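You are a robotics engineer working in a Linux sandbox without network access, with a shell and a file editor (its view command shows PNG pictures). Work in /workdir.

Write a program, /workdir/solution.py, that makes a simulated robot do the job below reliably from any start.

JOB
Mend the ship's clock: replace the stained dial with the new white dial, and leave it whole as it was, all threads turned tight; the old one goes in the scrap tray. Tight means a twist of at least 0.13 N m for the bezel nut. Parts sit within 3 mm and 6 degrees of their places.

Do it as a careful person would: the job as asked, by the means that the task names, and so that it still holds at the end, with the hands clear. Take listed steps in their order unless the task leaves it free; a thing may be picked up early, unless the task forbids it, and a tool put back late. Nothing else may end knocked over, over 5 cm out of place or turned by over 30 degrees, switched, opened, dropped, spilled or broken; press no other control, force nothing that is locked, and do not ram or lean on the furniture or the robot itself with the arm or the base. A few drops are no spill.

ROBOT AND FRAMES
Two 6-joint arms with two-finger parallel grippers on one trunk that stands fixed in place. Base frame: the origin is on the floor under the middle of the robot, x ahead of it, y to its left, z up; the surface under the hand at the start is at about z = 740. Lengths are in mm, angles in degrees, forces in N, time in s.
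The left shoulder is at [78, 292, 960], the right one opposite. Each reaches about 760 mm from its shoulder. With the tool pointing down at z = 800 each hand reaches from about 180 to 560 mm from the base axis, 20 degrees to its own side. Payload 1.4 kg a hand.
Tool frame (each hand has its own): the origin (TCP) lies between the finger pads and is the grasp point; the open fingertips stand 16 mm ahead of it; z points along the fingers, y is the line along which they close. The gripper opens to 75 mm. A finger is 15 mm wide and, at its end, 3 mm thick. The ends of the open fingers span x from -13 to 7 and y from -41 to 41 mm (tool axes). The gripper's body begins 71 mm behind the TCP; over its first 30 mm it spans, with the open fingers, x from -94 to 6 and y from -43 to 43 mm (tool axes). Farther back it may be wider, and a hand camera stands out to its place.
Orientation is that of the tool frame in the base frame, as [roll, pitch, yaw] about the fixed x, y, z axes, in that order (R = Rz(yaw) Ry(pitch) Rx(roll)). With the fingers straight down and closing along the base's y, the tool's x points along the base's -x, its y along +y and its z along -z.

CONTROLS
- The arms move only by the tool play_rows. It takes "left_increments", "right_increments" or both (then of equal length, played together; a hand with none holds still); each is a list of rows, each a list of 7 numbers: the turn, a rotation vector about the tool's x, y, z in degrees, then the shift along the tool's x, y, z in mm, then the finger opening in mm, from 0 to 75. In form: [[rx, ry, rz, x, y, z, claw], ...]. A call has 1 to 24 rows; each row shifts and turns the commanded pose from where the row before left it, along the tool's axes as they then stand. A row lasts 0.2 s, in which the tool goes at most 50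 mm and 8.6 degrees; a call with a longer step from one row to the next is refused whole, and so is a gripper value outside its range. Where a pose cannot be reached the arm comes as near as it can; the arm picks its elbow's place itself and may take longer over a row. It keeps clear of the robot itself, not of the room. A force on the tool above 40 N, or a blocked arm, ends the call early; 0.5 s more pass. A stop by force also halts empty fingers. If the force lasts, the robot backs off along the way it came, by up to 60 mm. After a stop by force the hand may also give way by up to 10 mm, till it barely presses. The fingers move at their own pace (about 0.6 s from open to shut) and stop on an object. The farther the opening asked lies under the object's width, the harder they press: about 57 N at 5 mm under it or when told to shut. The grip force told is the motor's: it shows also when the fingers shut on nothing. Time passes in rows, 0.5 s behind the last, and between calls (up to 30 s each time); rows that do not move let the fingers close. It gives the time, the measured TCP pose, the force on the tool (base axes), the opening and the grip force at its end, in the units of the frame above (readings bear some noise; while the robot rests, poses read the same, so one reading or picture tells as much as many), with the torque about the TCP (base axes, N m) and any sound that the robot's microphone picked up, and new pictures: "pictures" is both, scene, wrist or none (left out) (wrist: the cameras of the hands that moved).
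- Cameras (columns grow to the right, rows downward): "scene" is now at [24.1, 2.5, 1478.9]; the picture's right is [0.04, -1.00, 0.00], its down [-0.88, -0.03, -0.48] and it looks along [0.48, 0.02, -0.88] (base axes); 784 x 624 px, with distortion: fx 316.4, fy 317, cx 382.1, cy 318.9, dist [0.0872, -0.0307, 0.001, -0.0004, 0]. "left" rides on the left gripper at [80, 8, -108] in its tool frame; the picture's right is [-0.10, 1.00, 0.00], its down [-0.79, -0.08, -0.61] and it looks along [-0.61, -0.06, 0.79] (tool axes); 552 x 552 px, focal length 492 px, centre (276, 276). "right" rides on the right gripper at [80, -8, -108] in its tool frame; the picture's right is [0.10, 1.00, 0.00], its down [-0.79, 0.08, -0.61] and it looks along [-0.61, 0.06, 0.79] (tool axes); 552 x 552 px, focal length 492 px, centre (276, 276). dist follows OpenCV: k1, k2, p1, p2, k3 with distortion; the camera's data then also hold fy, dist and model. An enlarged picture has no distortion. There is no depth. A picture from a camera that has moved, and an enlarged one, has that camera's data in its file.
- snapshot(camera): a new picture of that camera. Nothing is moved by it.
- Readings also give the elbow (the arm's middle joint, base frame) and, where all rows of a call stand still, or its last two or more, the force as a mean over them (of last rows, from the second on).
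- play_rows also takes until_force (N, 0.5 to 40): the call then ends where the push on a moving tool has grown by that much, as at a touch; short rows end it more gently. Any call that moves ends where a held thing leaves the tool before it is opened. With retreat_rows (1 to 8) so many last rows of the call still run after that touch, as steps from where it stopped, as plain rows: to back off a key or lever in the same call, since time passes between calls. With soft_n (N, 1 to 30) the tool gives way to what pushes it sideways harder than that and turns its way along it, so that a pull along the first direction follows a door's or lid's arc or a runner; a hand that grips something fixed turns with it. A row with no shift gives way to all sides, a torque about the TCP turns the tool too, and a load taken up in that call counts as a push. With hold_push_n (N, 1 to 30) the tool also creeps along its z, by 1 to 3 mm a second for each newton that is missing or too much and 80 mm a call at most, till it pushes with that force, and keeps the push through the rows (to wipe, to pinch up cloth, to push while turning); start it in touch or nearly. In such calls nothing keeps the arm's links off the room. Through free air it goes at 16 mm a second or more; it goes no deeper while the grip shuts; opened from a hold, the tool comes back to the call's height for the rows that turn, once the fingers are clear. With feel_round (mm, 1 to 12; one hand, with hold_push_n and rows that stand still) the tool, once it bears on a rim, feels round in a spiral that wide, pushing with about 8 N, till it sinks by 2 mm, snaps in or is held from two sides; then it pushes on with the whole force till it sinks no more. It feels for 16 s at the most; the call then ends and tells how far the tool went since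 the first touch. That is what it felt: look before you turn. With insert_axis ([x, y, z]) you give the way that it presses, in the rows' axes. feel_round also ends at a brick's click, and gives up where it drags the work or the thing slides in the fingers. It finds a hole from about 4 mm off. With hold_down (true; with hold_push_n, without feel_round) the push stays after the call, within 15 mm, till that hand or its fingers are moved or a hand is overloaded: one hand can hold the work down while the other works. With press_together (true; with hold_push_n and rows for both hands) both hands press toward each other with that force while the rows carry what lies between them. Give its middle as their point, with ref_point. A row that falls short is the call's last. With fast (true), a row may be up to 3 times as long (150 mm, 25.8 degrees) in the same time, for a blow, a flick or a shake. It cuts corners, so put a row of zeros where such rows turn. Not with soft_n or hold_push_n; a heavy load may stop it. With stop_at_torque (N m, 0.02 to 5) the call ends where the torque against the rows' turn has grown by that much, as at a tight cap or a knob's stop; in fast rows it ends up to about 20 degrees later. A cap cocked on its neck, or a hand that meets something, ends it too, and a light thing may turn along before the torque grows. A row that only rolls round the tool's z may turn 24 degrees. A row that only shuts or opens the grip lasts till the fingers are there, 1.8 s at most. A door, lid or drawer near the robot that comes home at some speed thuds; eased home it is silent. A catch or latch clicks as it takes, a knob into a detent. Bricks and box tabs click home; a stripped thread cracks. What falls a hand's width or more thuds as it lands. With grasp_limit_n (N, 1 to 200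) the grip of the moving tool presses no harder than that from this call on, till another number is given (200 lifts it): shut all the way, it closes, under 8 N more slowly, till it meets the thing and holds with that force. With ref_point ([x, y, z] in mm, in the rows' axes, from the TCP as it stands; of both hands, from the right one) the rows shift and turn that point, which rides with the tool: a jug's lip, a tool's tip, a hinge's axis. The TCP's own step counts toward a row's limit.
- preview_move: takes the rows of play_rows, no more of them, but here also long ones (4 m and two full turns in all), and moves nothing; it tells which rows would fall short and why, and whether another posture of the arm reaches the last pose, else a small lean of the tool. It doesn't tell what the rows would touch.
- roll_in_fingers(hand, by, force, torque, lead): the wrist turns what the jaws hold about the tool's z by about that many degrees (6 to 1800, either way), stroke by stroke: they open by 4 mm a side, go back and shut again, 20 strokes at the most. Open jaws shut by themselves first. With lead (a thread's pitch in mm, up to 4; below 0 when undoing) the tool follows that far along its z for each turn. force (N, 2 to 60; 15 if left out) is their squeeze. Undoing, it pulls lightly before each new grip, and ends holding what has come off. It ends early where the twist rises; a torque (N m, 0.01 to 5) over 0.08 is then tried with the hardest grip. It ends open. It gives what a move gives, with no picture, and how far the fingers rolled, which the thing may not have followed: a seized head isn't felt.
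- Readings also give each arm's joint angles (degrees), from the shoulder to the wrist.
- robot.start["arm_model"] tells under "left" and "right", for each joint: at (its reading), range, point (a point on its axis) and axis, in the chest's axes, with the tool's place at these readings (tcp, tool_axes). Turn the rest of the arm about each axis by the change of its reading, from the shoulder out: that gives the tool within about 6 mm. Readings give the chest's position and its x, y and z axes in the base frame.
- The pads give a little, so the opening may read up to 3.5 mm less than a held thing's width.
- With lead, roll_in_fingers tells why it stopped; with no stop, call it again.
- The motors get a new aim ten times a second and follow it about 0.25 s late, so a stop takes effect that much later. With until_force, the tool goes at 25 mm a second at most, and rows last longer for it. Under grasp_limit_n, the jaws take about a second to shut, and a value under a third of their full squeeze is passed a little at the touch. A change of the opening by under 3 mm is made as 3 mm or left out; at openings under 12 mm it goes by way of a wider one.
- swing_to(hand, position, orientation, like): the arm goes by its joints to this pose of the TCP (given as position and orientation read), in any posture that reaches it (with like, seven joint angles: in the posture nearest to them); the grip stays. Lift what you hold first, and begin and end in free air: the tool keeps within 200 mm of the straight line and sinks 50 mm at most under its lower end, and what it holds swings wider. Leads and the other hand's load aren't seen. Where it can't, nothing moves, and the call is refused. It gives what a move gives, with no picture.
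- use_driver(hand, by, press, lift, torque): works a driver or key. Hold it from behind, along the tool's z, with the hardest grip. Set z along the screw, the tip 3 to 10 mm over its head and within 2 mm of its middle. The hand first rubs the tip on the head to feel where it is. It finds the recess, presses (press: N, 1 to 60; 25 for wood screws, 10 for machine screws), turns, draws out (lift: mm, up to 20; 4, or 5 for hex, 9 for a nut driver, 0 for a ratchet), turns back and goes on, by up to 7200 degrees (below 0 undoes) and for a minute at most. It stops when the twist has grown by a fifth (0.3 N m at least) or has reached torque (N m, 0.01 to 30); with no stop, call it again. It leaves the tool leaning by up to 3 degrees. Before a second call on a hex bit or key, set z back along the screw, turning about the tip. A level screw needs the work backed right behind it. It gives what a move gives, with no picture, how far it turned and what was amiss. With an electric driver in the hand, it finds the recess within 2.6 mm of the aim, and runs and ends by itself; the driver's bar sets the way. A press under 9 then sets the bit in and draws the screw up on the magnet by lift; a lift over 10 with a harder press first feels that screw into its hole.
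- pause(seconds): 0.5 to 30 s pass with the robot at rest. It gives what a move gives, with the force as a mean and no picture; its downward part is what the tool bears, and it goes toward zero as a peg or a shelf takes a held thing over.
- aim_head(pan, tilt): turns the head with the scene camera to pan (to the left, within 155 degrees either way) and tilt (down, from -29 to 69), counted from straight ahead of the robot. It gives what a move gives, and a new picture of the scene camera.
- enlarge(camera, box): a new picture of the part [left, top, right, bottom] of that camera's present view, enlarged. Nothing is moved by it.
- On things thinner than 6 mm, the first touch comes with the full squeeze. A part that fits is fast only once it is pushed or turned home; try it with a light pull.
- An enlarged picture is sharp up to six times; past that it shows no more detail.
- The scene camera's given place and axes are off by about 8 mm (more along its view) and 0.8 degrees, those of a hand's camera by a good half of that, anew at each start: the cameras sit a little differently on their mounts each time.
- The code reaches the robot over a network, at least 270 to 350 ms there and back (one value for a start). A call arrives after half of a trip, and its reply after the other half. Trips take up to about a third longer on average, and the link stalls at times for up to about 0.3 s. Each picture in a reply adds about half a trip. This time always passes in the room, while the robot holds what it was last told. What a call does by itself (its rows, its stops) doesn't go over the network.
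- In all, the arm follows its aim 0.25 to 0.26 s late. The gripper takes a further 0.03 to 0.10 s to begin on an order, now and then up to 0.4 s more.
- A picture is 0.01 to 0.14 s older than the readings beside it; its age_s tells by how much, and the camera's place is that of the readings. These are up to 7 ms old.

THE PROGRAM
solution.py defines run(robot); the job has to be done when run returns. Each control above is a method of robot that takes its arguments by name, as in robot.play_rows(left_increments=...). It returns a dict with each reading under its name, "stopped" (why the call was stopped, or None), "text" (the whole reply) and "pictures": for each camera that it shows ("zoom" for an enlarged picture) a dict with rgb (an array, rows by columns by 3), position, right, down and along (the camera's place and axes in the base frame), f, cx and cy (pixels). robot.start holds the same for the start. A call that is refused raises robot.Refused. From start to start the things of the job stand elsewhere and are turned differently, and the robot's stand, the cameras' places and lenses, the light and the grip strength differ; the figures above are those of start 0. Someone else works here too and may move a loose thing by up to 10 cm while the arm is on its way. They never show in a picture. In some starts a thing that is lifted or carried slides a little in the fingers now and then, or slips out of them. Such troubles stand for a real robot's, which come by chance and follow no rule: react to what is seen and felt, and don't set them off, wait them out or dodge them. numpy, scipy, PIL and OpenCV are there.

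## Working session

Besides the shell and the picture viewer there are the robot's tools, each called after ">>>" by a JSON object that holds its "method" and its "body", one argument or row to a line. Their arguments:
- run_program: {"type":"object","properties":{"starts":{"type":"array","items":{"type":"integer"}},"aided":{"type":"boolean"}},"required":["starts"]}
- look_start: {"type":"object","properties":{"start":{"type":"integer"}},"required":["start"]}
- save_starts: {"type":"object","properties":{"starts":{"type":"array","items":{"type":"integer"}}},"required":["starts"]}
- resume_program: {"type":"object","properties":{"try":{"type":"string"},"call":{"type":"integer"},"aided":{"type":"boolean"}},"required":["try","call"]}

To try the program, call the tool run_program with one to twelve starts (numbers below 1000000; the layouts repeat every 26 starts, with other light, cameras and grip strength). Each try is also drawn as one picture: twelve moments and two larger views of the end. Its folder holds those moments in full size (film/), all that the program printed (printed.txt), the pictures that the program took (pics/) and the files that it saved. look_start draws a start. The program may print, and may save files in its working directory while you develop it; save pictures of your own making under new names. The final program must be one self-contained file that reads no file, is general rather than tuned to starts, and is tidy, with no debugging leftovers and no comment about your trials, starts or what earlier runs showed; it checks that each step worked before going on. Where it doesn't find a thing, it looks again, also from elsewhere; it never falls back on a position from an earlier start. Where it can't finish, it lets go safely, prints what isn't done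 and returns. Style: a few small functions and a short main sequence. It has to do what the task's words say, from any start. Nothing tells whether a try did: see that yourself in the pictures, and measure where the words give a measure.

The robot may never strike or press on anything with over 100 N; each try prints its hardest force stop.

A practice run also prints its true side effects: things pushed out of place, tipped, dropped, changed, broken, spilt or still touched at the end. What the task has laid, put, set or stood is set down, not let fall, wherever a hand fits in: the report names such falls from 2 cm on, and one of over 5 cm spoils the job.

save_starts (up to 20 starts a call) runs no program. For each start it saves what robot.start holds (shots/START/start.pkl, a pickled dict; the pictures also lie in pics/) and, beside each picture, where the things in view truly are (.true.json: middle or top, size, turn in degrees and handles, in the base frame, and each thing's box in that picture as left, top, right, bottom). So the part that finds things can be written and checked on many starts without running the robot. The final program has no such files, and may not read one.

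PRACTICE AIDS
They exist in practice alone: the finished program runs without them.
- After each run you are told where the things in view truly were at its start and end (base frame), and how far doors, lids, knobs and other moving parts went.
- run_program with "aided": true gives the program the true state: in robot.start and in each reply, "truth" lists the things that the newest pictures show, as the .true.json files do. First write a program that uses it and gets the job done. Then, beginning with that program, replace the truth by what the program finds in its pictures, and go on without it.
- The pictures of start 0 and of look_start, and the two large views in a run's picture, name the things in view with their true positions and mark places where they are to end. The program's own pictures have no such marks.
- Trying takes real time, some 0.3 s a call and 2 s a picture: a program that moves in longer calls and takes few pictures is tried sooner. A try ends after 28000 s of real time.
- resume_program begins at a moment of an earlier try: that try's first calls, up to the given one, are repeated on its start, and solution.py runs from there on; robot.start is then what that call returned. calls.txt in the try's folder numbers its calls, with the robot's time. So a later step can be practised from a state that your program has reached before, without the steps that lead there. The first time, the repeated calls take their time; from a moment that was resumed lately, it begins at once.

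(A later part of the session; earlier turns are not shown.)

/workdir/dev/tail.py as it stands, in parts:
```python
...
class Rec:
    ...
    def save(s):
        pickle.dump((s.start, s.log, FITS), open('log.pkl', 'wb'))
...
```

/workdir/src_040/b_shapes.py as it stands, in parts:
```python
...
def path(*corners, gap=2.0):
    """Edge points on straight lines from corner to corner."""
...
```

View /workdir/tmp/ends040.png

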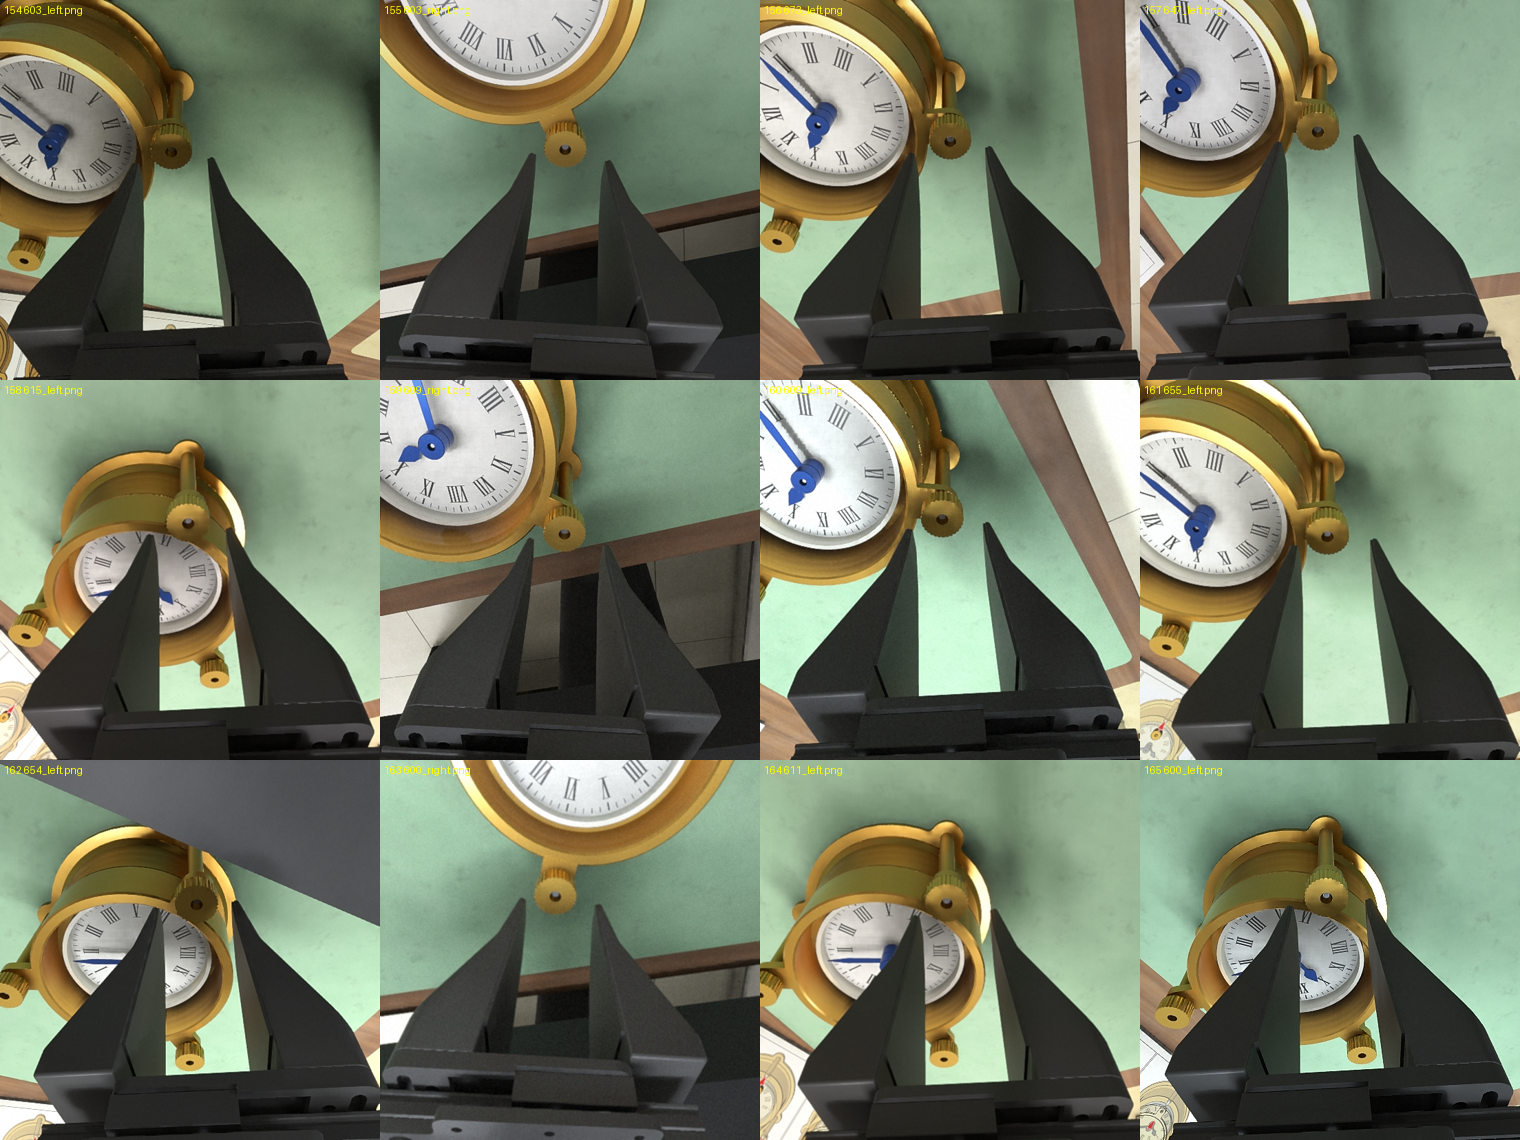

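>>> {"method": "run_program", "body": {
  "starts": [166,167,168,169,170,171,172,173,174,175,176,177]
}}

```text
start 166: the program ran to its end; ended at 1487 s after 590 calls; force stops 0; side effects: none; picture: runs/041_start166/film.png
truly, at the start (base frame, mm): clock case middle [367.0, 73.0, 783.0], turned -91.0 degrees; white dial middle [581.0, 212.0, 745.0], turned -98.0 degrees; glazed bezel middle [352.0, 73.0, 800.0], turned -91.0 degrees; hour hand middle [367.0, 82.0, 792.0], turned -91.0 degrees; minute hand middle [369.0, 58.0, 800.0], turned -91.0 degrees; bezel nut middle [396.0, 11.0, 822.0], turned -91.0 degrees; bezel nut middle [398.0, 134.0, 822.0], turned -91.0 degrees; bezel nut middle [290.0, 74.0, 822.0], turned -91.0 degrees; stained dial middle [363.0, 73.0, 789.0], turned -91.0 degrees; scrap tray middle [480.0, -232.0, 748.0], turned -90.0 degrees; red lock knob middle [338.0, 472.0, 746.0], turned -90.0 degrees; steel clamp nut middle [280.0, 472.0, 747.0], turned -90.0 degrees; rest saddle middle [417.0, 474.0, 759.0], turned -90.0 degrees; tailstock middle [508.0, 469.0, 780.0], turned -90.0 degrees; tail runner middle [350.0, 582.0, 766.0], turned -90.0 degrees; ship clock leaflet middle [710.0, -96.0, 873.0], turned -99.0 degrees
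truly, at the end (base frame, mm): clock case middle [367.0, 74.0, 783.0], turned -91.0 degrees; white dial middle [363.0, 74.0, 789.0], turned -91.0 degrees; glazed bezel middle [352.0, 74.0, 800.0], turned -90.0 degrees; hour hand middle [367.0, 82.0, 792.0], turned -91.0 degrees; minute hand middle [369.0, 59.0, 800.0], turned -90.0 degrees; bezel nut middle [396.0, 12.0, 822.0], turned 101.0 degrees; bezel nut middle [397.0, 135.0, 822.0], turned 71.0 degrees; bezel nut middle [290.0, 74.0, 822.0], turned 62.0 degrees; stained dial middle [485.0, -234.0, 749.0], turned -72.0 degrees; scrap tray top [480.0, -232.0, 744.0], turned -90.0 degrees; steel clamp nut middle [280.0, 472.0, 747.0], turned -90.0 degrees; red lock knob middle [338.0, 472.0, 746.0], turned -90.0 degrees; rest saddle middle [417.0, 474.0, 759.0], turned -90.0 degrees; tail runner middle [350.0, 582.0, 766.0], turned -90.0 degrees; tailstock middle [508.0, 469.0, 780.0], turned -90.0 degrees; scrap tray middle [480.0, -232.0, 748.0], turned -90.0 degrees
unscrew: stopped in row 4 (left hand): the held thing left the tool; the commanded pose is now the measured one
The clock is mended.

start 167: the program ran to its end; ended at 1464 s after 558 calls; force stops 0; side effects: none; picture: runs/041_start167/film.png
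truly, at the start (base frame, mm): clock case middle [319.0, 55.0, 783.0], turned -63.0 degrees; white dial middle [438.0, 275.0, 745.0], turned -23.0 degrees; glazed bezel middle [305.0, 48.0, 800.0], turned -63.0 degrees; hour hand middle [315.0, 63.0, 792.0], turned -63.0 degrees; minute hand middle [327.0, 43.0, 800.0], turned -63.0 degrees; bezel nut middle [373.0, 14.0, 822.0], turned -63.0 degrees; bezel nut middle [318.0, 124.0, 822.0], turned -63.0 degrees; bezel nut middle [250.0, 21.0, 822.0], turned -63.0 degrees; stained dial middle [315.0, 54.0, 789.0], turned -63.0 degrees; scrap tray middle [430.0, -182.0, 748.0], turned -90.0 degrees; ship clock leaflet middle [703.0, 135.0, 873.0], turned -94.0 degrees
truly, at the end (base frame, mm): clock case middle [318.0, 55.0, 783.0], turned -63.0 degrees; white dial middle [315.0, 54.0, 789.0], turned -63.0 degrees; glazed bezel middle [305.0, 49.0, 800.0], turned -63.0 degrees; hour hand middle [314.0, 63.0, 792.0], turned -63.0 degrees; minute hand middle [327.0, 44.0, 800.0], turned -61.0 degrees; bezel nut middle [373.0, 14.0, 822.0], turned 91.0 degrees; bezel nut middle [317.0, 124.0, 822.0], turned 85.0 degrees; bezel nut middle [250.0, 21.0, 822.0], turned 126.0 degrees; stained dial middle [437.0, -181.0, 749.0], turned -110.0 degrees; scrap tray top [430.0, -182.0, 744.0], turned -90.0 degrees; red lock knob middle [288.0, 522.0, 746.0], turned -90.0 degrees; steel clamp nut middle [230.0, 522.0, 747.0], turned -90.0 degrees; rest saddle middle [366.0, 524.0, 759.0], turned -90.0 degrees; tail runner middle [300.0, 632.0, 766.0], turned -90.0 degrees; tailstock middle [458.0, 519.0, 780.0], turned -90.0 degrees; scrap tray middle [430.0, -182.0, 748.0], turned -90.0 degrees
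The clock is mended.

start 168: the program ran to its end; ended at 1549 s after 601 calls; force stops 0; side effects: none; picture: runs/041_start168/film.png
truly, at the start (base frame, mm): clock case middle [440.0, 74.0, 783.0], turned -71.0 degrees; white dial middle [562.0, 251.0, 745.0], turned -4.0 degrees; glazed bezel middle [425.0, 69.0, 800.0], turned -71.0 degrees; hour hand middle [437.0, 82.0, 792.0], turned -71.0 degrees; minute hand middle [446.0, 61.0, 800.0], turned -71.0 degrees; bezel nut middle [488.0, 26.0, 822.0], turned -71.0 degrees; bezel nut middle [448.0, 142.0, 822.0], turned -71.0 degrees; bezel nut middle [367.0, 49.0, 822.0], turned -71.0 degrees; stained dial middle [436.0, 73.0, 789.0], turned -71.0 degrees; scrap tray top [530.0, -182.0, 744.0], turned -90.0 degrees; scrap tray middle [530.0, -182.0, 748.0], turned -90.0 degrees; steel clamp nut middle [330.0, 522.0, 747.0], turned -90.0 degrees; red lock knob middle [388.0, 522.0, 746.0], turned -90.0 degrees
truly, at the end (base frame, mm): clock case middle [439.0, 74.0, 783.0], turned -71.0 degrees; white dial middle [436.0, 73.0, 789.0], turned -72.0 degrees; glazed bezel middle [425.0, 70.0, 800.0], turned -71.0 degrees; hour hand middle [436.0, 83.0, 792.0], turned -71.0 degrees; minute hand middle [446.0, 62.0, 800.0], turned -70.0 degrees; bezel nut middle [488.0, 26.0, 822.0], turned -53.0 degrees; bezel nut middle [447.0, 142.0, 822.0], turned 111.0 degrees; bezel nut middle [367.0, 49.0, 822.0], turned 53.0 degrees; stained dial middle [530.0, -183.0, 749.0], turned -60.0 degrees; scrap tray top [530.0, -182.0, 744.0], turned -90.0 degrees; steel clamp nut middle [330.0, 522.0, 747.0], turned -90.0 degrees; rest saddle middle [467.0, 524.0, 759.0], turned -90.0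 degrees; tail runner middle [400.0, 632.0, 766.0], turned -90.0 degrees; scrap tray middle [530.0, -182.0, 748.0], turned -90.0 degrees; tailstock middle [558.0, 519.0, 780.0], turned -90.0 degrees; step chuck middle [400.0, 747.0, 766.0], turned -90.0 degrees
The clock is mended.

start 169: the program ran to its end; ended at 1672 s after 629 calls; force stops 0; side effects: none; picture: runs/041_start169/film.png
truly, at the start (base frame, mm): clock case middle [452.0, 47.0, 783.0], turned -89.0 degrees; white dial middle [395.0, 257.0, 745.0], turned 110.0 degrees; glazed bezel middle [437.0, 47.0, 800.0], turned -89.0 degrees; hour hand middle [452.0, 56.0, 792.0], turned -89.0 degrees; minute hand middle [455.0, 32.0, 800.0], turned -89.0 degrees; bezel nut middle [484.0, -14.0, 822.0], turned -89.0 degrees; bezel nut middle [481.0, 109.0, 822.0], turned -89.0 degrees; bezel nut middle [376.0, 45.0, 822.0], turned -89.0 degrees; stained dial middle [449.0, 47.0, 789.0], turned -89.0 degrees; scrap tray top [430.0, -182.0, 744.0], turned -90.0 degrees; scrap tray middle [430.0, -182.0, 748.0], turned -90.0 degrees; ship clock leaflet middle [671.0, 48.0, 873.0], turned -94.0 degrees
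truly, at the end (base frame, mm): clock case middle [452.0, 47.0, 783.0], turned -88.0 degrees; white dial middle [449.0, 47.0, 789.0], turned -88.0 degrees; glazed bezel middle [437.0, 47.0, 800.0], turned -89.0 degrees; hour hand middle [452.0, 56.0, 792.0], turned -89.0 degrees; minute hand middle [455.0, 33.0, 800.0], turned -86.0 degrees; bezel nut middle [484.0, -13.0, 822.0], turned -42.0 degrees; bezel nut middle [481.0, 110.0, 822.0], turned 158.0 degrees; bezel nut middle [376.0, 45.0, 822.0], turned 72.0 degrees; stained dial middle [441.0, -177.0, 749.0], turned -44.0 degrees; scrap tray top [430.0, -182.0, 744.0], turned -90.0 degrees; red lock knob middle [288.0, 522.0, 746.0], turned -90.0 degrees; steel clamp nut middle [230.0, 522.0, 747.0], turned -90.0 degrees; rest saddle middle [367.0, 524.0, 759.0], turned -90.0 degrees; tailstock middle [458.0, 519.0, 780.0], turned -90.0 degrees; tail runner middle [300.0, 632.0, 766.0], turned -90.0 degrees; scrap tray middle [430.0, -182.0, 748.0], turned -90.0 degrees
unscrew: stopped in row 5 (left hand): the held thing left the tool; the commanded pose is now the measured one
take_off: the bezel does not come up
The clock is mended.

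start 170: the program ran to its end; ended at 1527 s after 578 calls; force stops 0; side effects: none; picture: runs/041_start170/film.png
truly, at the start (base frame, mm): clock case middle [269.0, 45.0, 783.0], turned -61.0 degrees; white dial middle [496.0, 0.0, 745.0], turned 11.0 degrees; glazed bezel middle [256.0, 38.0, 800.0], turned -61.0 degrees; hour hand middle [265.0, 53.0, 792.0], turned -61.0 degrees; minute hand middle [278.0, 34.0, 800.0], turned -61.0 degrees; bezel nut middle [326.0, 6.0, 822.0], turned -61.0 degrees; bezel nut middle [266.0, 114.0, 822.0], turned -61.0 degrees; bezel nut middle [203.0, 8.0, 822.0], turned -61.0 degrees; stained dial middle [266.0, 44.0, 789.0], turned -61.0 degrees; scrap tray top [430.0, -182.0, 744.0], turned -90.0 degrees; scrap tray middle [430.0, -182.0, 748.0], turned -90.0 degrees; red lock knob middle [288.0, 522.0, 746.0], turned -90.0 degrees; rest saddle middle [367.0, 524.0, 759.0], turned -90.0 degrees; ship clock leaflet middle [694.0, -25.0, 873.0], turned -91.0 degrees; tailstock middle [458.0, 519.0, 780.0], turned -90.0 degrees
truly, at the end (base frame, mm): clock case middle [269.0, 46.0, 783.0], turned -61.0 degrees; white dial middle [266.0, 44.0, 789.0], turned -61.0 degrees; glazed bezel middle [256.0, 38.0, 800.0], turned -61.0 degrees; hour hand middle [265.0, 53.0, 792.0], turned -63.0 degrees; minute hand middle [278.0, 34.0, 800.0], turned -61.0 degrees; bezel nut middle [325.0, 6.0, 822.0], turned 49.0 degrees; bezel nut middle [266.0, 114.0, 822.0], turned 89.0 degrees; bezel nut middle [202.0, 9.0, 822.0], turned -44.0 degrees; stained dial middle [432.0, -180.0, 749.0], turned -99.0 degrees; scrap tray top [430.0, -182.0, 744.0], turned -90.0 degrees; red lock knob middle [288.0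, 522.0, 746.0], turned -90.0 degrees; steel clamp nut middle [230.0, 522.0, 747.0], turned -90.0 degrees; rest saddle middle [367.0, 524.0, 759.0], turned -90.0 degrees; tail runner middle [300.0, 632.0, 766.0], turned -90.0 degrees; tailstock middle [458.0, 519.0, 780.0], turned -90.0 degrees; scrap tray middle [430.0, -182.0, 748.0], turned -90.0 degrees
The clock is mended.

start 171: the program ran to its end; ended at 1668 s after 634 calls; force stops 0; side effects: none; picture: runs/041_start171/film.png
truly, at the start (base frame, mm): clock case middle [321.0, 9.0, 783.0], turned -76.0 degrees; white dial middle [488.0, 315.0, 745.0], turned -94.0 degrees; glazed bezel middle [306.0, 6.0, 800.0], turned -76.0 degrees; hour hand middle [319.0, 18.0, 792.0], turned -76.0 degrees; minute hand middle [326.0, -4.0, 800.0], turned -76.0 degrees; bezel nut middle [365.0, -43.0, 822.0], turned -76.0 degrees; bezel nut middle [335.0, 76.0, 822.0], turned -76.0 degrees; bezel nut middle [247.0, -9.0, 822.0], turned -76.0 degrees; stained dial middle [317.0, 8.0, 789.0], turned -76.0 degrees; scrap tray top [430.0, -232.0, 744.0], turned -90.0 degrees; scrap tray middle [430.0, -232.0, 748.0], turned -90.0 degrees; ship clock leaflet middle [643.0, -110.0, 873.0], turned -93.0 degrees
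truly, at the end (base frame, mm): clock case middle [321.0, 9.0, 783.0], turned -76.0 degrees; white dial middle [317.0, 8.0, 789.0], turned -76.0 degrees; glazed bezel middle [306.0, 5.0, 800.0], turned -76.0 degrees; hour hand middle [319.0, 18.0, 792.0], turned -76.0 degrees; minute hand middle [327.0, -4.0, 800.0], turned -75.0 degrees; bezel nut middle [365.0, -43.0, 822.0], turned 94.0 degrees; bezel nut middle [335.0, 76.0, 822.0], turned 93.0 degrees; bezel nut middle [247.0, -10.0, 822.0], turned 94.0 degrees; stained dial middle [441.0, -235.0, 749.0], turned -119.0 degrees; scrap tray top [430.0, -232.0, 744.0], turned -90.0 degrees; red lock knob middle [288.0, 472.0, 746.0], turned -90.0 degrees; steel clamp nut middle [230.0, 472.0, 747.0], turned -90.0 degrees; rest saddle middle [367.0, 474.0, 759.0], turned -90.0 degrees; tail runner middle [300.0, 582.0, 766.0], turned -90.0 degrees; scrap tray middle [430.0, -232.0, 748.0], turned -90.0 degrees; tailstock middle [458.0, 469.0, 780.0], turned -90.0 degrees
The clock is mended.

start 172: the program ran to its end; ended at 1650 s after 610 calls; force stops 0; side effects: none; picture: runs/041_start172/film.png
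truly, at the start (base frame, mm): clock case middle [494.0, 72.0, 783.0], turned -94.0 degrees; white dial middle [504.0, 300.0, 745.0], turned -66.0 degrees; glazed bezel middle [479.0, 73.0, 800.0], turned -94.0 degrees; hour hand middle [495.0, 80.0, 792.0], turned -94.0 degrees; minute hand middle [495.0, 57.0, 800.0], turned -94.0 degrees; bezel nut middle [520.0, 8.0, 822.0], turned -94.0 degrees; bezel nut middle [528.0, 131.0, 822.0], turned -94.0 degrees; bezel nut middle [418.0, 77.0, 822.0], turned -94.0 degrees; stained dial middle [490.0, 72.0, 789.0], turned -94.0 degrees; scrap tray top [530.0, -182.0, 744.0], turned -90.0 degrees; steel clamp nut middle [330.0, 522.0, 747.0], turned -90.0 degrees; red lock knob middle [388.0, 522.0, 746.0], turned -90.0 degrees; scrap tray middle [530.0, -182.0, 748.0], turned -90.0 degrees; rest saddle middle [467.0, 524.0, 759.0], turned -90.0 degrees; tailstock middle [558.0, 519.0, 780.0], turned -90.0 degrees
truly, at the end (base frame, mm): clock case middle [493.0, 72.0, 783.0], turned -94.0 degrees; white dial middle [489.0, 73.0, 789.0], turned -94.0 degrees; glazed bezel middle [478.0, 74.0, 800.0], turned -94.0 degrees; hour hand middle [494.0, 81.0, 792.0], turned -95.0 degrees; minute hand middle [494.0, 58.0, 800.0], turned -94.0 degrees; bezel nut middle [519.0, 9.0, 822.0], turned -101.0 degrees; bezel nut middle [528.0, 132.0, 822.0], turned 89.0 degrees; bezel nut middle [417.0, 78.0, 822.0], turned 63.0 degrees; stained dial middle [535.0, -181.0, 749.0], turned -138.0 degrees; scrap tray top [530.0, -182.0, 744.0], turned -90.0 degrees; steel clamp nut middle [330.0, 522.0, 747.0], turned -90.0 degrees; rest saddle middle [467.0, 524.0, 759.0], turned -90.0 degrees; tail runner middle [400.0, 632.0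, 766.0], turned -90.0 degrees; scrap tray middle [530.0, -182.0, 748.0], turned -90.0 degrees; tailstock middle [558.0, 519.0, 780.0], turned -90.0 degrees; black drill chuck middle [328.0, 737.0, 766.0], turned 10.0 degrees
The clock is mended.

start 173: the program ran to its end; ended at 1546 s after 571 calls; force stops 0; side effects: none; picture: runs/041_start173/film.png
truly, at the start (base frame, mm): clock case middle [489.0, 79.0, 783.0], turned -141.0 degrees; white dial middle [480.0, 332.0, 745.0], turned -134.0 degrees; glazed bezel middle [479.0, 91.0, 800.0], turned -141.0 degrees; minute hand middle [479.0, 68.0, 800.0], turned -141.0 degrees; bezel nut middle [459.0, 17.0, 822.0], turned -141.0 degrees; bezel nut middle [555.0, 94.0, 822.0], turned -141.0 degrees; bezel nut middle [441.0, 139.0, 822.0], turned -141.0 degrees; stained dial middle [486.0, 82.0, 789.0], turned -141.0 degrees; scrap tray middle [530.0, -182.0, 748.0], turned -90.0 degrees; steel clamp nut middle [330.0, 522.0, 747.0], turned -90.0 degrees; red lock knob middle [388.0, 522.0, 746.0], turned -90.0 degrees; rest saddle middle [466.0, 524.0, 759.0], turned -90.0 degrees; tailstock middle [558.0, 519.0, 780.0], turned -90.0 degrees; ship clock leaflet middle [747.0, 59.0, 873.0], turned -83.0 degrees
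truly, at the end (base frame, mm): clock case middle [488.0, 80.0, 783.0], turned -141.0 degrees; white dial middle [486.0, 82.0, 789.0], turned -141.0 degrees; glazed bezel middle [478.0, 91.0, 800.0], turned -141.0 degrees; hour hand middle [494.0, 85.0, 792.0], turned -142.0 degrees; minute hand middle [478.0, 69.0, 800.0], turned -139.0 degrees; bezel nut middle [459.0, 17.0, 822.0], turned 72.0 degrees; bezel nut middle [554.0, 95.0, 822.0], turned -54.0 degrees; bezel nut middle [439.0, 139.0, 822.0], turned 33.0 degrees; stained dial middle [537.0, -180.0, 749.0], turned -177.0 degrees; scrap tray top [530.0, -182.0, 744.0], turned -90.0 degrees; steel clamp nut middle [330.0, 522.0, 747.0], turned -90.0 degrees; red lock knob middle [388.0, 522.0, 746.0], turned -90.0 degrees; rest saddle middle [466.0, 524.0, 759.0], turned -90.0 degrees; tail runner middle [400.0, 632.0, 766.0], turned -90.0 degrees; tailstock middle [558.0, 519.0, 780.0], turned -90.0 degrees; scrap tray middle [530.0, -182.0, 748.0], turned -90.0 degrees
The clock is mended.

start 174: the program ran to its end; ended at 2144 s after 820 calls; force stops 0; side effects: none; picture: runs/041_start174/film.png
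truly, at the start (base frame, mm): clock case middle [434.0, 115.0, 783.0], turned -110.0 degrees; white dial middle [387.0, 320.0, 745.0], turned 74.0 degrees; glazed bezel middle [420.0, 121.0, 800.0], turned -110.0 degrees; hour hand middle [437.0, 124.0, 792.0], turned -110.0 degrees; minute hand middle [431.0, 101.0, 800.0], turned -110.0 degrees; bezel nut middle [441.0, 47.0, 822.0], turned -110.0 degrees; bezel nut middle [484.0, 163.0, 822.0], turned -110.0 degrees; bezel nut middle [362.0, 142.0, 822.0], turned -110.0 degrees; stained dial middle [431.0, 117.0, 789.0], turned -110.0 degrees; scrap tray top [480.0, -182.0, 744.0], turned -90.0 degrees; scrap tray middle [480.0, -182.0, 748.0], turned -90.0 degrees; red lock knob middle [338.0, 522.0, 746.0], turned -90.0 degrees; steel clamp nut middle [280.0, 522.0, 747.0], turned -90.0 degrees; rest saddle middle [417.0, 524.0, 759.0], turned -90.0 degrees; tailstock middle [508.0, 519.0, 780.0], turned -90.0 degrees; ship clock leaflet middle [729.0, 104.0, 873.0], turned -86.0 degrees
truly, at the end (base frame, mm): clock case middle [434.0, 116.0, 783.0], turned -110.0 degrees; white dial middle [431.0, 117.0, 789.0], turned -110.0 degrees; glazed bezel middle [420.0, 121.0, 800.0], turned -110.0 degrees; hour hand middle [437.0, 124.0, 792.0], turned -108.0 degrees; minute hand middle [431.0, 101.0, 800.0], turned -109.0 degrees; bezel nut middle [442.0, 48.0, 822.0], turned 30.0 degrees; bezel nut middle [483.0, 163.0, 822.0], turned 123.0 degrees; bezel nut middle [362.0, 142.0, 822.0], turned 17.0 degrees; stained dial middle [479.0, -185.0, 749.0], turned 105.0 degrees; scrap tray top [480.0, -182.0, 744.0], turned -90.0 degrees; steel clamp nut middle [280.0, 522.0, 747.0], turned -90.0 degrees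; red lock knob middle [338.0, 522.0, 746.0], turned -90.0 degrees; rest saddle middle [417.0, 524.0, 759.0], turned -90.0 degrees; tail runner middle [350.0, 632.0, 766.0], turned -90.0 degrees; tailstock middle [508.0, 519.0, 780.0], turned -90.0 degrees; scrap tray middle [480.0, -182.0, 748.0], turned -90.0 degrees
install: the bezel does not go home
install: the bezel does not go home
screw_on: the bezel nut is not in its place
The clock is mended.

start 175: the program ran to its end; ended at 1519 s after 558 calls; force stops 0; side effects: none; picture: runs/041_start175/film.png
truly, at the start (base frame, mm): clock case middle [399.0, 22.0, 783.0], turned -122.0 degrees; white dial middle [564.0, 230.0, 745.0], turned 65.0 degrees; glazed bezel middle [386.0, 30.0, 800.0], turned -122.0 degrees; hour hand middle [404.0, 29.0, 792.0], turned -122.0 degrees; minute hand middle [393.0, 8.0, 800.0], turned -122.0 degrees; bezel nut middle [392.0, -46.0, 822.0], turned -122.0 degrees; bezel nut middle [457.0, 58.0, 822.0], turned -122.0 degrees; bezel nut middle [334.0, 62.0, 822.0], turned -122.0 degrees; stained dial middle [396.0, 24.0, 789.0], turned -122.0 degrees; scrap tray top [530.0, -182.0, 744.0], turned -90.0 degrees; scrap tray middle [530.0, -182.0, 748.0], turned -90.0 degrees
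truly, at the end (base frame, mm): clock case middle [399.0, 22.0, 783.0], turned -122.0 degrees; white dial middle [396.0, 24.0, 789.0], turned -122.0 degrees; glazed bezel middle [386.0, 30.0, 800.0], turned -123.0 degrees; hour hand middle [404.0, 29.0, 792.0], turned -124.0 degrees; minute hand middle [394.0, 8.0, 800.0], turned -118.0 degrees; bezel nut middle [391.0, -46.0, 822.0], turned 3.0 degrees; bezel nut middle [457.0, 57.0, 822.0], turned 121.0 degrees; bezel nut middle [334.0, 62.0, 822.0], turned 12.0 degrees; stained dial middle [529.0, -180.0, 749.0], turned -166.0 degrees; scrap tray top [530.0, -182.0, 744.0], turned -90.0 degrees; steel clamp nut middle [330.0, 522.0, 747.0], turned -90.0 degrees; red lock knob middle [388.0, 522.0, 746.0], turned -90.0 degrees; rest saddle middle [467.0, 524.0, 759.0], turned -90.0 degrees; tail runner middle [400.0, 632.0, 766.0], turned -90.0 degrees; scrap tray middle [530.0, -182.0, 748.0], turned -90.0 degrees; tailstock middle [558.0, 519.0, 780.0], turned -90.0 degrees
install: the hour hand is not in its place
The clock is mended.

start 176: the program ran to its end; ended at 1496 s after 595 calls; force stops 0; side effects: none; picture: runs/041_start176/film.png
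truly, at the start (base frame, mm): clock case middle [435.0, 73.0, 783.0], turned -26.0 degrees; white dial middle [402.0, 293.0, 745.0], turned -73.0 degrees; glazed bezel middle [429.0, 59.0, 800.0], turned -26.0 degrees; hour hand middle [428.0, 77.0, 792.0], turned -26.0 degrees; minute hand middle [449.0, 69.0, 800.0], turned -26.0 degrees; bezel nut middle [504.0, 73.0, 822.0], turned -26.0 degrees; bezel nut middle [393.0, 127.0, 822.0], turned -26.0 degrees; bezel nut middle [402.0, 4.0, 822.0], turned -26.0 degrees; stained dial middle [434.0, 70.0, 789.0], turned -26.0 degrees; scrap tray top [480.0, -232.0, 744.0], turned -90.0 degrees; scrap tray middle [480.0, -232.0, 748.0], turned -90.0 degrees; steel clamp nut middle [280.0, 472.0, 747.0], turned -90.0 degrees; red lock knob middle [338.0, 472.0, 746.0], turned -90.0 degrees; rest saddle middle [417.0, 474.0, 759.0], turned -90.0 degrees
truly, at the end (base frame, mm): clock case middle [435.0, 73.0, 783.0], turned -26.0 degrees; white dial middle [433.0, 70.0, 789.0], turned -26.0 degrees; glazed bezel middle [428.0, 59.0, 800.0], turned -25.0 degrees; hour hand middle [427.0, 77.0, 792.0], turned -26.0 degrees; minute hand middle [449.0, 69.0, 800.0], turned -24.0 degrees; bezel nut middle [503.0, 73.0, 822.0], turned 96.0 degrees; bezel nut middle [392.0, 126.0, 822.0], turned 131.0 degrees; bezel nut middle [402.0, 4.0, 822.0], turned 93.0 degrees; stained dial middle [482.0, -238.0, 749.0], turned -131.0 degrees; scrap tray top [480.0, -232.0, 744.0], turned -90.0 degrees; steel clamp nut middle [280.0, 472.0, 747.0], turned -90.0 degrees; red lock knob middle [338.0, 472.0, 746.0], turned -90.0 degrees; rest saddle middle [417.0, 474.0, 759.0], turned -90.0 degrees; tail runner middle [350.0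, 582.0, 766.0], turned -90.0 degrees; scrap tray middle [480.0, -232.0, 748.0], turned -90.0 degrees; tailstock middle [508.0, 469.0, 780.0], turned -90.0 degrees
The clock is mended.

start 177: the program ran to its end; ended at 2014 s after 691 calls; force stops 0; side effects: none; picture: runs/041_start177/film.png
truly, at the start (base frame, mm): clock case middle [452.0, 8.0, 783.0], turned -100.0 degrees; white dial middle [241.0, 155.0, 745.0], turned -107.0 degrees; glazed bezel middle [437.0, 11.0, 800.0], turned -100.0 degrees; hour hand middle [454.0, 17.0, 792.0], turned -100.0 degrees; minute hand middle [452.0, -6.0, 800.0], turned -100.0 degrees; bezel nut middle [471.0, -58.0, 822.0], turned -100.0 degrees; bezel nut middle [493.0, 63.0, 822.0], turned -100.0 degrees; bezel nut middle [377.0, 22.0, 822.0], turned -100.0 degrees; stained dial middle [449.0, 9.0, 789.0], turned -100.0 degrees; scrap tray top [430.0, -232.0, 744.0], turned -90.0 degrees; scrap tray middle [430.0, -232.0, 748.0], turned -90.0 degrees; ship clock leaflet middle [704.0, 29.0, 873.0], turned -87.0 degrees
truly, at the end (base frame, mm): clock case middle [452.0, 8.0, 783.0], turned -101.0 degrees; white dial middle [448.0, 9.0, 789.0], turned -100.0 degrees; glazed bezel middle [437.0, 11.0, 800.0], turned -101.0 degrees; hour hand middle [454.0, 16.0, 792.0], turned -101.0 degrees; minute hand middle [452.0, -7.0, 800.0], turned -100.0 degrees; bezel nut middle [470.0, -58.0, 822.0], turned 137.0 degrees; bezel nut middle [493.0, 63.0, 822.0], turned 83.0 degrees; bezel nut middle [377.0, 23.0, 822.0], turned 34.0 degrees; stained dial middle [439.0, -241.0, 749.0], turned -75.0 degrees; scrap tray top [430.0, -232.0, 744.0], turned -90.0 degrees; red lock knob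 middle [288.0, 472.0, 746.0], turned -90.0 degrees; steel clamp nut middle [230.0, 472.0, 747.0], turned -90.0 degrees; rest saddle middle [366.0, 474.0, 759.0], turned -90.0 degrees; tail runner middle [300.0, 582.0, 766.0], turned -90.0 degrees; tailstock middle [458.0, 469.0, 780.0], turned -90.0 degrees; scrap tray middle [430.0, -232.0, 748.0], turned -90.0 degrees
take_off: stopped in row 11 (left hand): the held thing left the tool; the commanded pose is now the measured one
install: the clock is not in its place
screw_on: a nut does not come tight
screw_on: a nut does not come tight
The clock is mended.
```

```bash
cd /workdir && python - <<'E'
from PIL import Image, ImageDraw
import glob,os
ims=[]
for r in sorted(glob.glob('runs/041_start*')):
    ps=sorted(p for p in glob.glob(r+'/pics/*.png') if 'left' in p or 'right' in p)
    im=Image.open(ps[-1]).convert('RGB').resize((340,340))
    ImageDraw.Draw(im).text((4,4),r[-3:]+' '+os.path.basename(ps[-1]),fill=(255,255,0))
    ims.append(im)
M=Image.new('RGB',(340*4,340*3))
for i,im in enumerate(ims): M.paste(im,(340*(i%4),340*(i//4)))
M.save('tmp/ends041.png')
E
ls dev; cat dev/tail.py dev/x0.py; ls runs/041_start177/pics | grep png | tail -90 | tr '\n' ' '
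```

```text
aim.py
base0.py
bias.py
blade.py
blue.py
blue2.py
blue3.py
cover.py
d108.py
d108b.py
d108c.py
d124.py
e1.py
e2.py
e3.py
f3.py
fake.py
fake2.py
fing0.py
fing1.py
fing2.py
fingm.py
flip0.py
geo1.py
hubs.py
joints.py
kin.py
kin1.py
lib.py
lows.py
moved.py
n1.py
offline.py
pops.py
prys.py
refit.py
rel.py
roll.py
slides.py
slips.py
snaps.py
spot.py
spot2.py
spot_dbg.py
spy2.py
stiff.py
strokes.py
sub.py
t1.py
t2.py
t3.py
t4.py
t5.py
t6.py
t7.py
tail.py
thr.py
tray24.py
upt.py
vis.py
w1.py
x0.py
x1.py
x10.py
x11.py
x12.py
x2.py
x3.py
x4.py
x5.py
x6.py
x7.py
x8.py
x9.py

# ======== dev harness
import pickle, time, os
np.set_printoptions(precision=2, suppress=True, linewidth=170)
FITS = []
import builtins
LOGF = open('log.txt', 'w')
def print(*a, **k):
    k.pop('flush', 0); builtins.print(*a, **k, file=LOGF, flush=True)
class Rec:
    def __init__(s, robot, replay=None, upto=0):
        s.robot = robot; s.log = []; s.Refused = robot.Refused; s.old = []; s.n = 0
        s.start = robot.start
        if replay:
            s.start, old = pickle.load(open('/workdir/runs/%s/log.pkl' % replay, 'rb'))[:2]
            s.old = old[:upto]
        s.truth = s.start.get('truth'); s.t = 0
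    def __getattr__(s, name):
        def f(**k):
            s.n += 1
            if s.n <= len(s.old):
                n0, k0, r0 = s.old[s.n-1]
                assert n0 == name, (s.n, n0, name)
                s.log.append((n0, k0, r0)); r = dict(r0)
                r['pictures'] = {c: dict(p, rgb=cv2.imdecode(p['rgb'], 1)) for c, p in r0['pictures'].items()}
                if s.n == len(s.old): print('---- live from here')
            else:
                try: r = getattr(s.robot, name)(**k); r0 = dict(r)
                except s.Refused as e: print('   [%d REFUSED] %s' % (s.n, e)); s.n -= 1; raise
                r0['pictures'] = {c: dict(p, rgb=cv2.imencode('.png', p['rgb'])[1]) for c, p in r['pictures'].items()}
                s.log.append((name, k, r0))
            s.truth = r.get('truth', s.truth); s.t = r.get('time_s', s.t)
            extra = [l for l in r['text'].split('\n') if not l.startswith(('time_s', 'left_', 'right_', 'chest', 'head', 'left joints', 'right joints')) and 'times; it has' not in l and l.strip() and l != 'taken']
            if extra: print('   [%d %s]' % (s.n, name), ' | '.join(extra)[:400])
            return r
        return f
    def save(s):
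        pickle.dump((s.start, s.log, FITS), open('log.pkl', 'wb'))
    def true(s, *names):
        return [(x['name'], [int(v) for v in x['centre']], int(x['yaw']), x['tilt']) for x in (s.truth or []) if 'centre' in x and any(n in x['name'] for n in names)]
REC = None
_locate = locate
def locate(view, shape, pose, sigma, span, *a, **k):
    q, x = _locate(view, shape, pose, sigma, span, *a, **k)
    T = pose(x); E = shape.seen(T); uv = view.project(T, E)[0]
    FITS.append(dict(n=REC.n, q=q, x=x, T=T, T0=pose(0*x), uv=uv.astype(np.float32), ok=view.shows(uv), free=cv2.imencode('.png', view.free)[1], sigma=sigma, span=span))
    print('      fit@%d q=%.2f n=%d' % (REC.n, q, view.shows(uv).sum()), x)
    return q, x
T00 = time.time()
def say(*a): print('[%d %.0fs %.0fr]' % (REC.n, REC.t, time.time()-T00), *a, flush=True)
def st(arm, tag=''):
    P = arm.pose(); r = arm.reply; h = arm.side
    say(tag, 'tip', apply(P, (0, 0, TIP)) - (0, 0, TABLE), 'head %.1f' % heading_of(P), 'z', np.degrees(P[:2, 2]), 'aim-read', arm.aim[:3, 3]-arm.read[:3, 3], 'F', r.get(h+'_mean force', r[h+'_force']), 'T', r[h+'_wrist_torque'], 'w', arm.width, r[h+'_grip_force'])
def run(robot):
    global REC
    REC = Rec(robot, *globals().get('REPLAY', ()))
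    import traceback
    try: main(REC)
    except Exception:
        print(traceback.format_exc()); builtins.print(traceback.format_exc()[-300:])
    finally:
        say('end'); REC.save(); builtins.print('calls', REC.n, 'sim', REC.t, 'real', int(time.time()-T00))
def begin(robot):
    left, right = Arm(robot, 'left'), Arm(robot, 'right')
    T = robot.start['truth']
    c = np.mean([x['centre'] for x in T if x['name'] == 'bezel nut'], 0)
    clock = flat(c[0], c[1], TABLE, T[0]['yaw'])
    right.move(tips_at((280, -330, 960), 0))
    whole = CASE + BEZEL.raised(44) + DIAL.raised(44)
    for k in range(3): whole = whole + on_post(NUT, k, 76)
    a = bearing(c[:2]-left.base)
    left.move(tips_at((*(c[:2]-polar(70, a)), TABLE+150), a))
    v = left.look(); free = v.free.copy(); left.find_mount(v)
    v = left.look()
    clock = left.sight(v, whole, clock, (1, .5), 2, 35, [(0,0,0,0,0,0,i,j,k) for i in (-3,0,3) for j in (-3,0,3) for k in (-3,3)], 4)
    left.move(tips_at((*(c[:2]-polar(35, a)), TABLE+110), a))
    clock = left.sight(left.look(), whole, clock)
    say(left.offset, unframe(clock))
    return left, right, clock, whole, a

LAY = {(380, 77): 0, (487, 65): 1, (390, 77): 2, (390, 44): 3, (324, -9): 4, (368, -29): 5, (273, 100): 6, (362, -40): 7, (373, 98): 8, (407, 48): 9, (367, 73): 10, (319, 55): 11, (440, 74): 12, (452, 47): 13, (269, 45): 14, (321, 9): 15, (494, 72): 16, (489, 79): 17, (434, 115): 18, (399, 22): 19, (435, 73): 20, (452, 8): 21, (370, 48): 22, (353, 31): 23, (351, 113): 24, (381, -36): 25}
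def layout(robot):
    c = robot.start['truth'][0]['centre']; return LAY[min(LAY, key=lambda k: abs(k[0]-c[0])+abs(k[1]-c[1]))]
482_left.png 485_zoom.png 486_left.png 489_left.png 490_zoom.png 493_zoom.png 495_zoom.png 503_zoom.png 505_zoom.png 506_right.png 508_zoom.png 509_right.png 511_zoom.png 512_right.png 514_zoom.png 515_right.png 518_zoom.png 519_right.png 522_right.png 523_zoom.png 525_right.png 528_right.png 533_right.png 540_right.png 546_right.png 551_right.png 557_right.png 567_left.png 568_left.png 571_left.png 572_zoom.png 575_right.png 577_right.png 581_right.png 590_right.png 591_zoom.png 595_zoom.png 597_zoom.png 603_zoom.png 605_zoom.png 606_left.png 608_zoom.png 609_left.png 611_zoom.png 612_left.png 614_zoom.png 615_left.png 618_zoom.png 619_left.png 622_left.png 623_zoom.png 625_left.png 627_left.png 633_left.png 640_left.png 646_left.png 651_left.png 656_left.png 666_left.png 667_left.png 669_left.png 670_zoom.png 672_left.png 674_left.png 678_left.png 684_left.png 691_left.png 692_zoom.png 695_zoom.png 697_zoom.png 703_zoom.png 705_zoom.png 706_left.png 708_zoom.png 709_left.png 711_zoom.png 712_left.png 714_zoom.png 715_left.png 718_zoom.png 719_left.png 722_left.png 723_zoom.png 725_left.png 727_left.png 733_left.png 739_left.png 744_left.png 754_left.png 755_zoom.png 
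```

View /workdir/tmp/ends041.png

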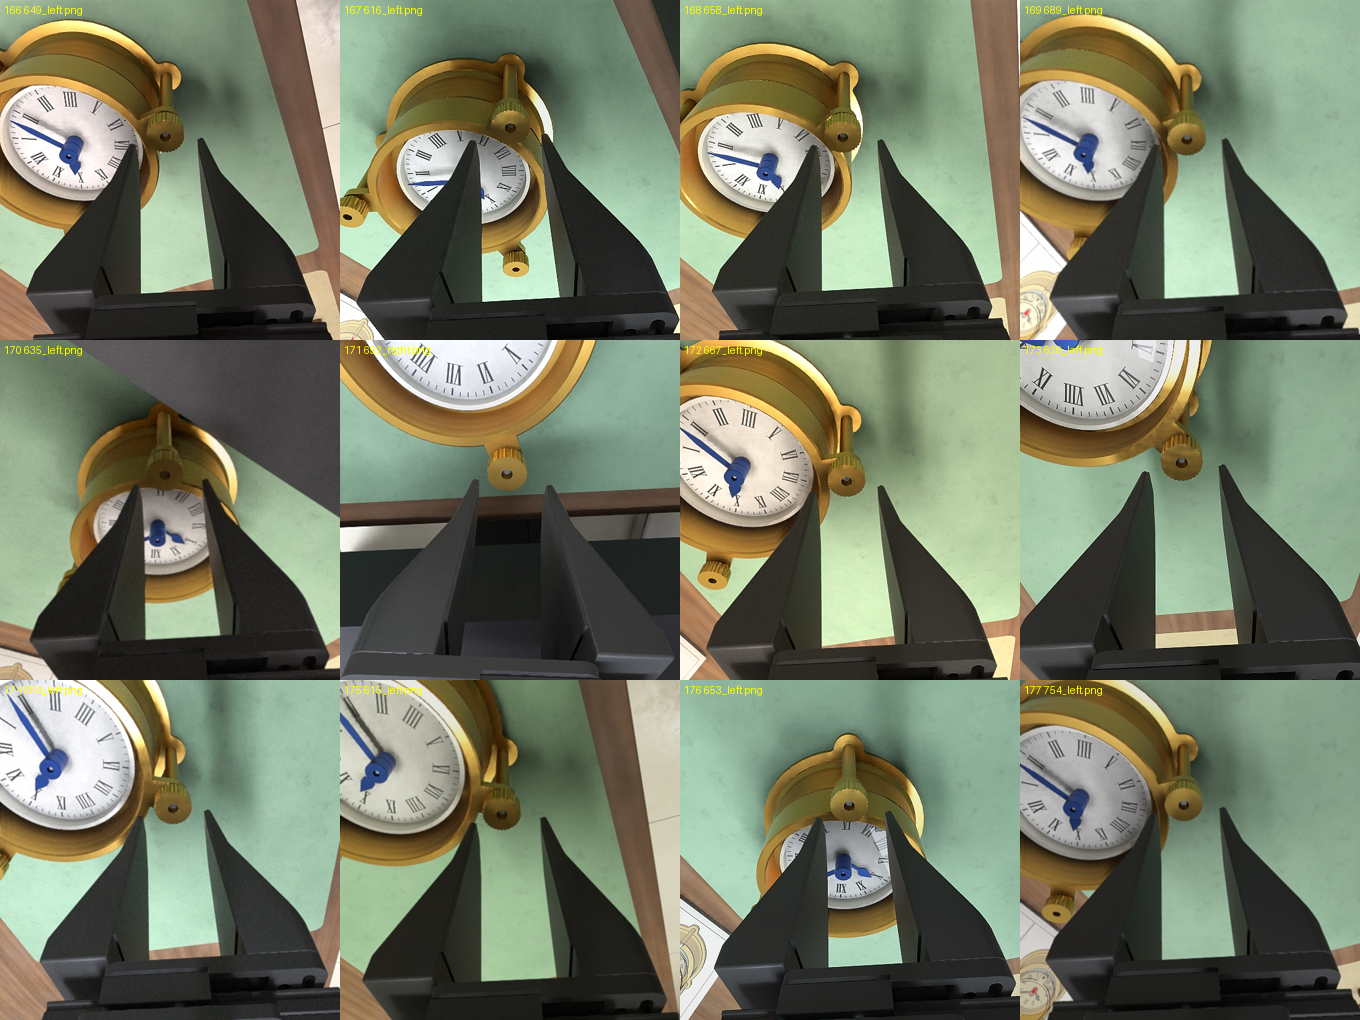

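View /workdir/runs/041_start177/film.png

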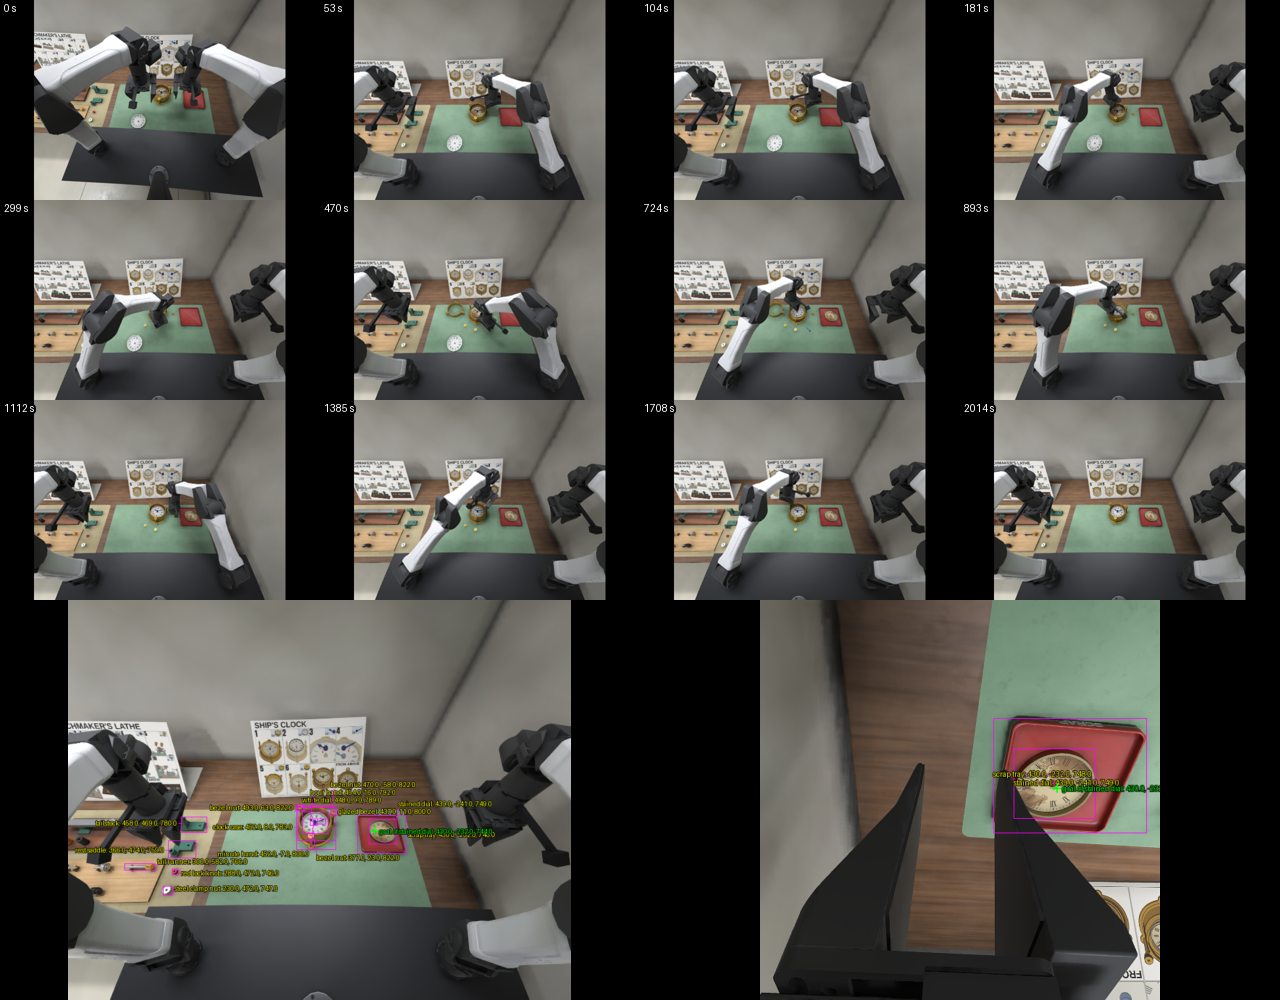

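>>> {"method": "save_starts", "body": {
  "starts": [177,173]
}}

```text
shots/177: start.pkl, pics/000_scene.true.json, pics/000_right.true.json, pics/000_left.true.json
shots/173: start.pkl, pics/000_scene.true.json, pics/000_right.true.json, pics/000_left.true.json
```

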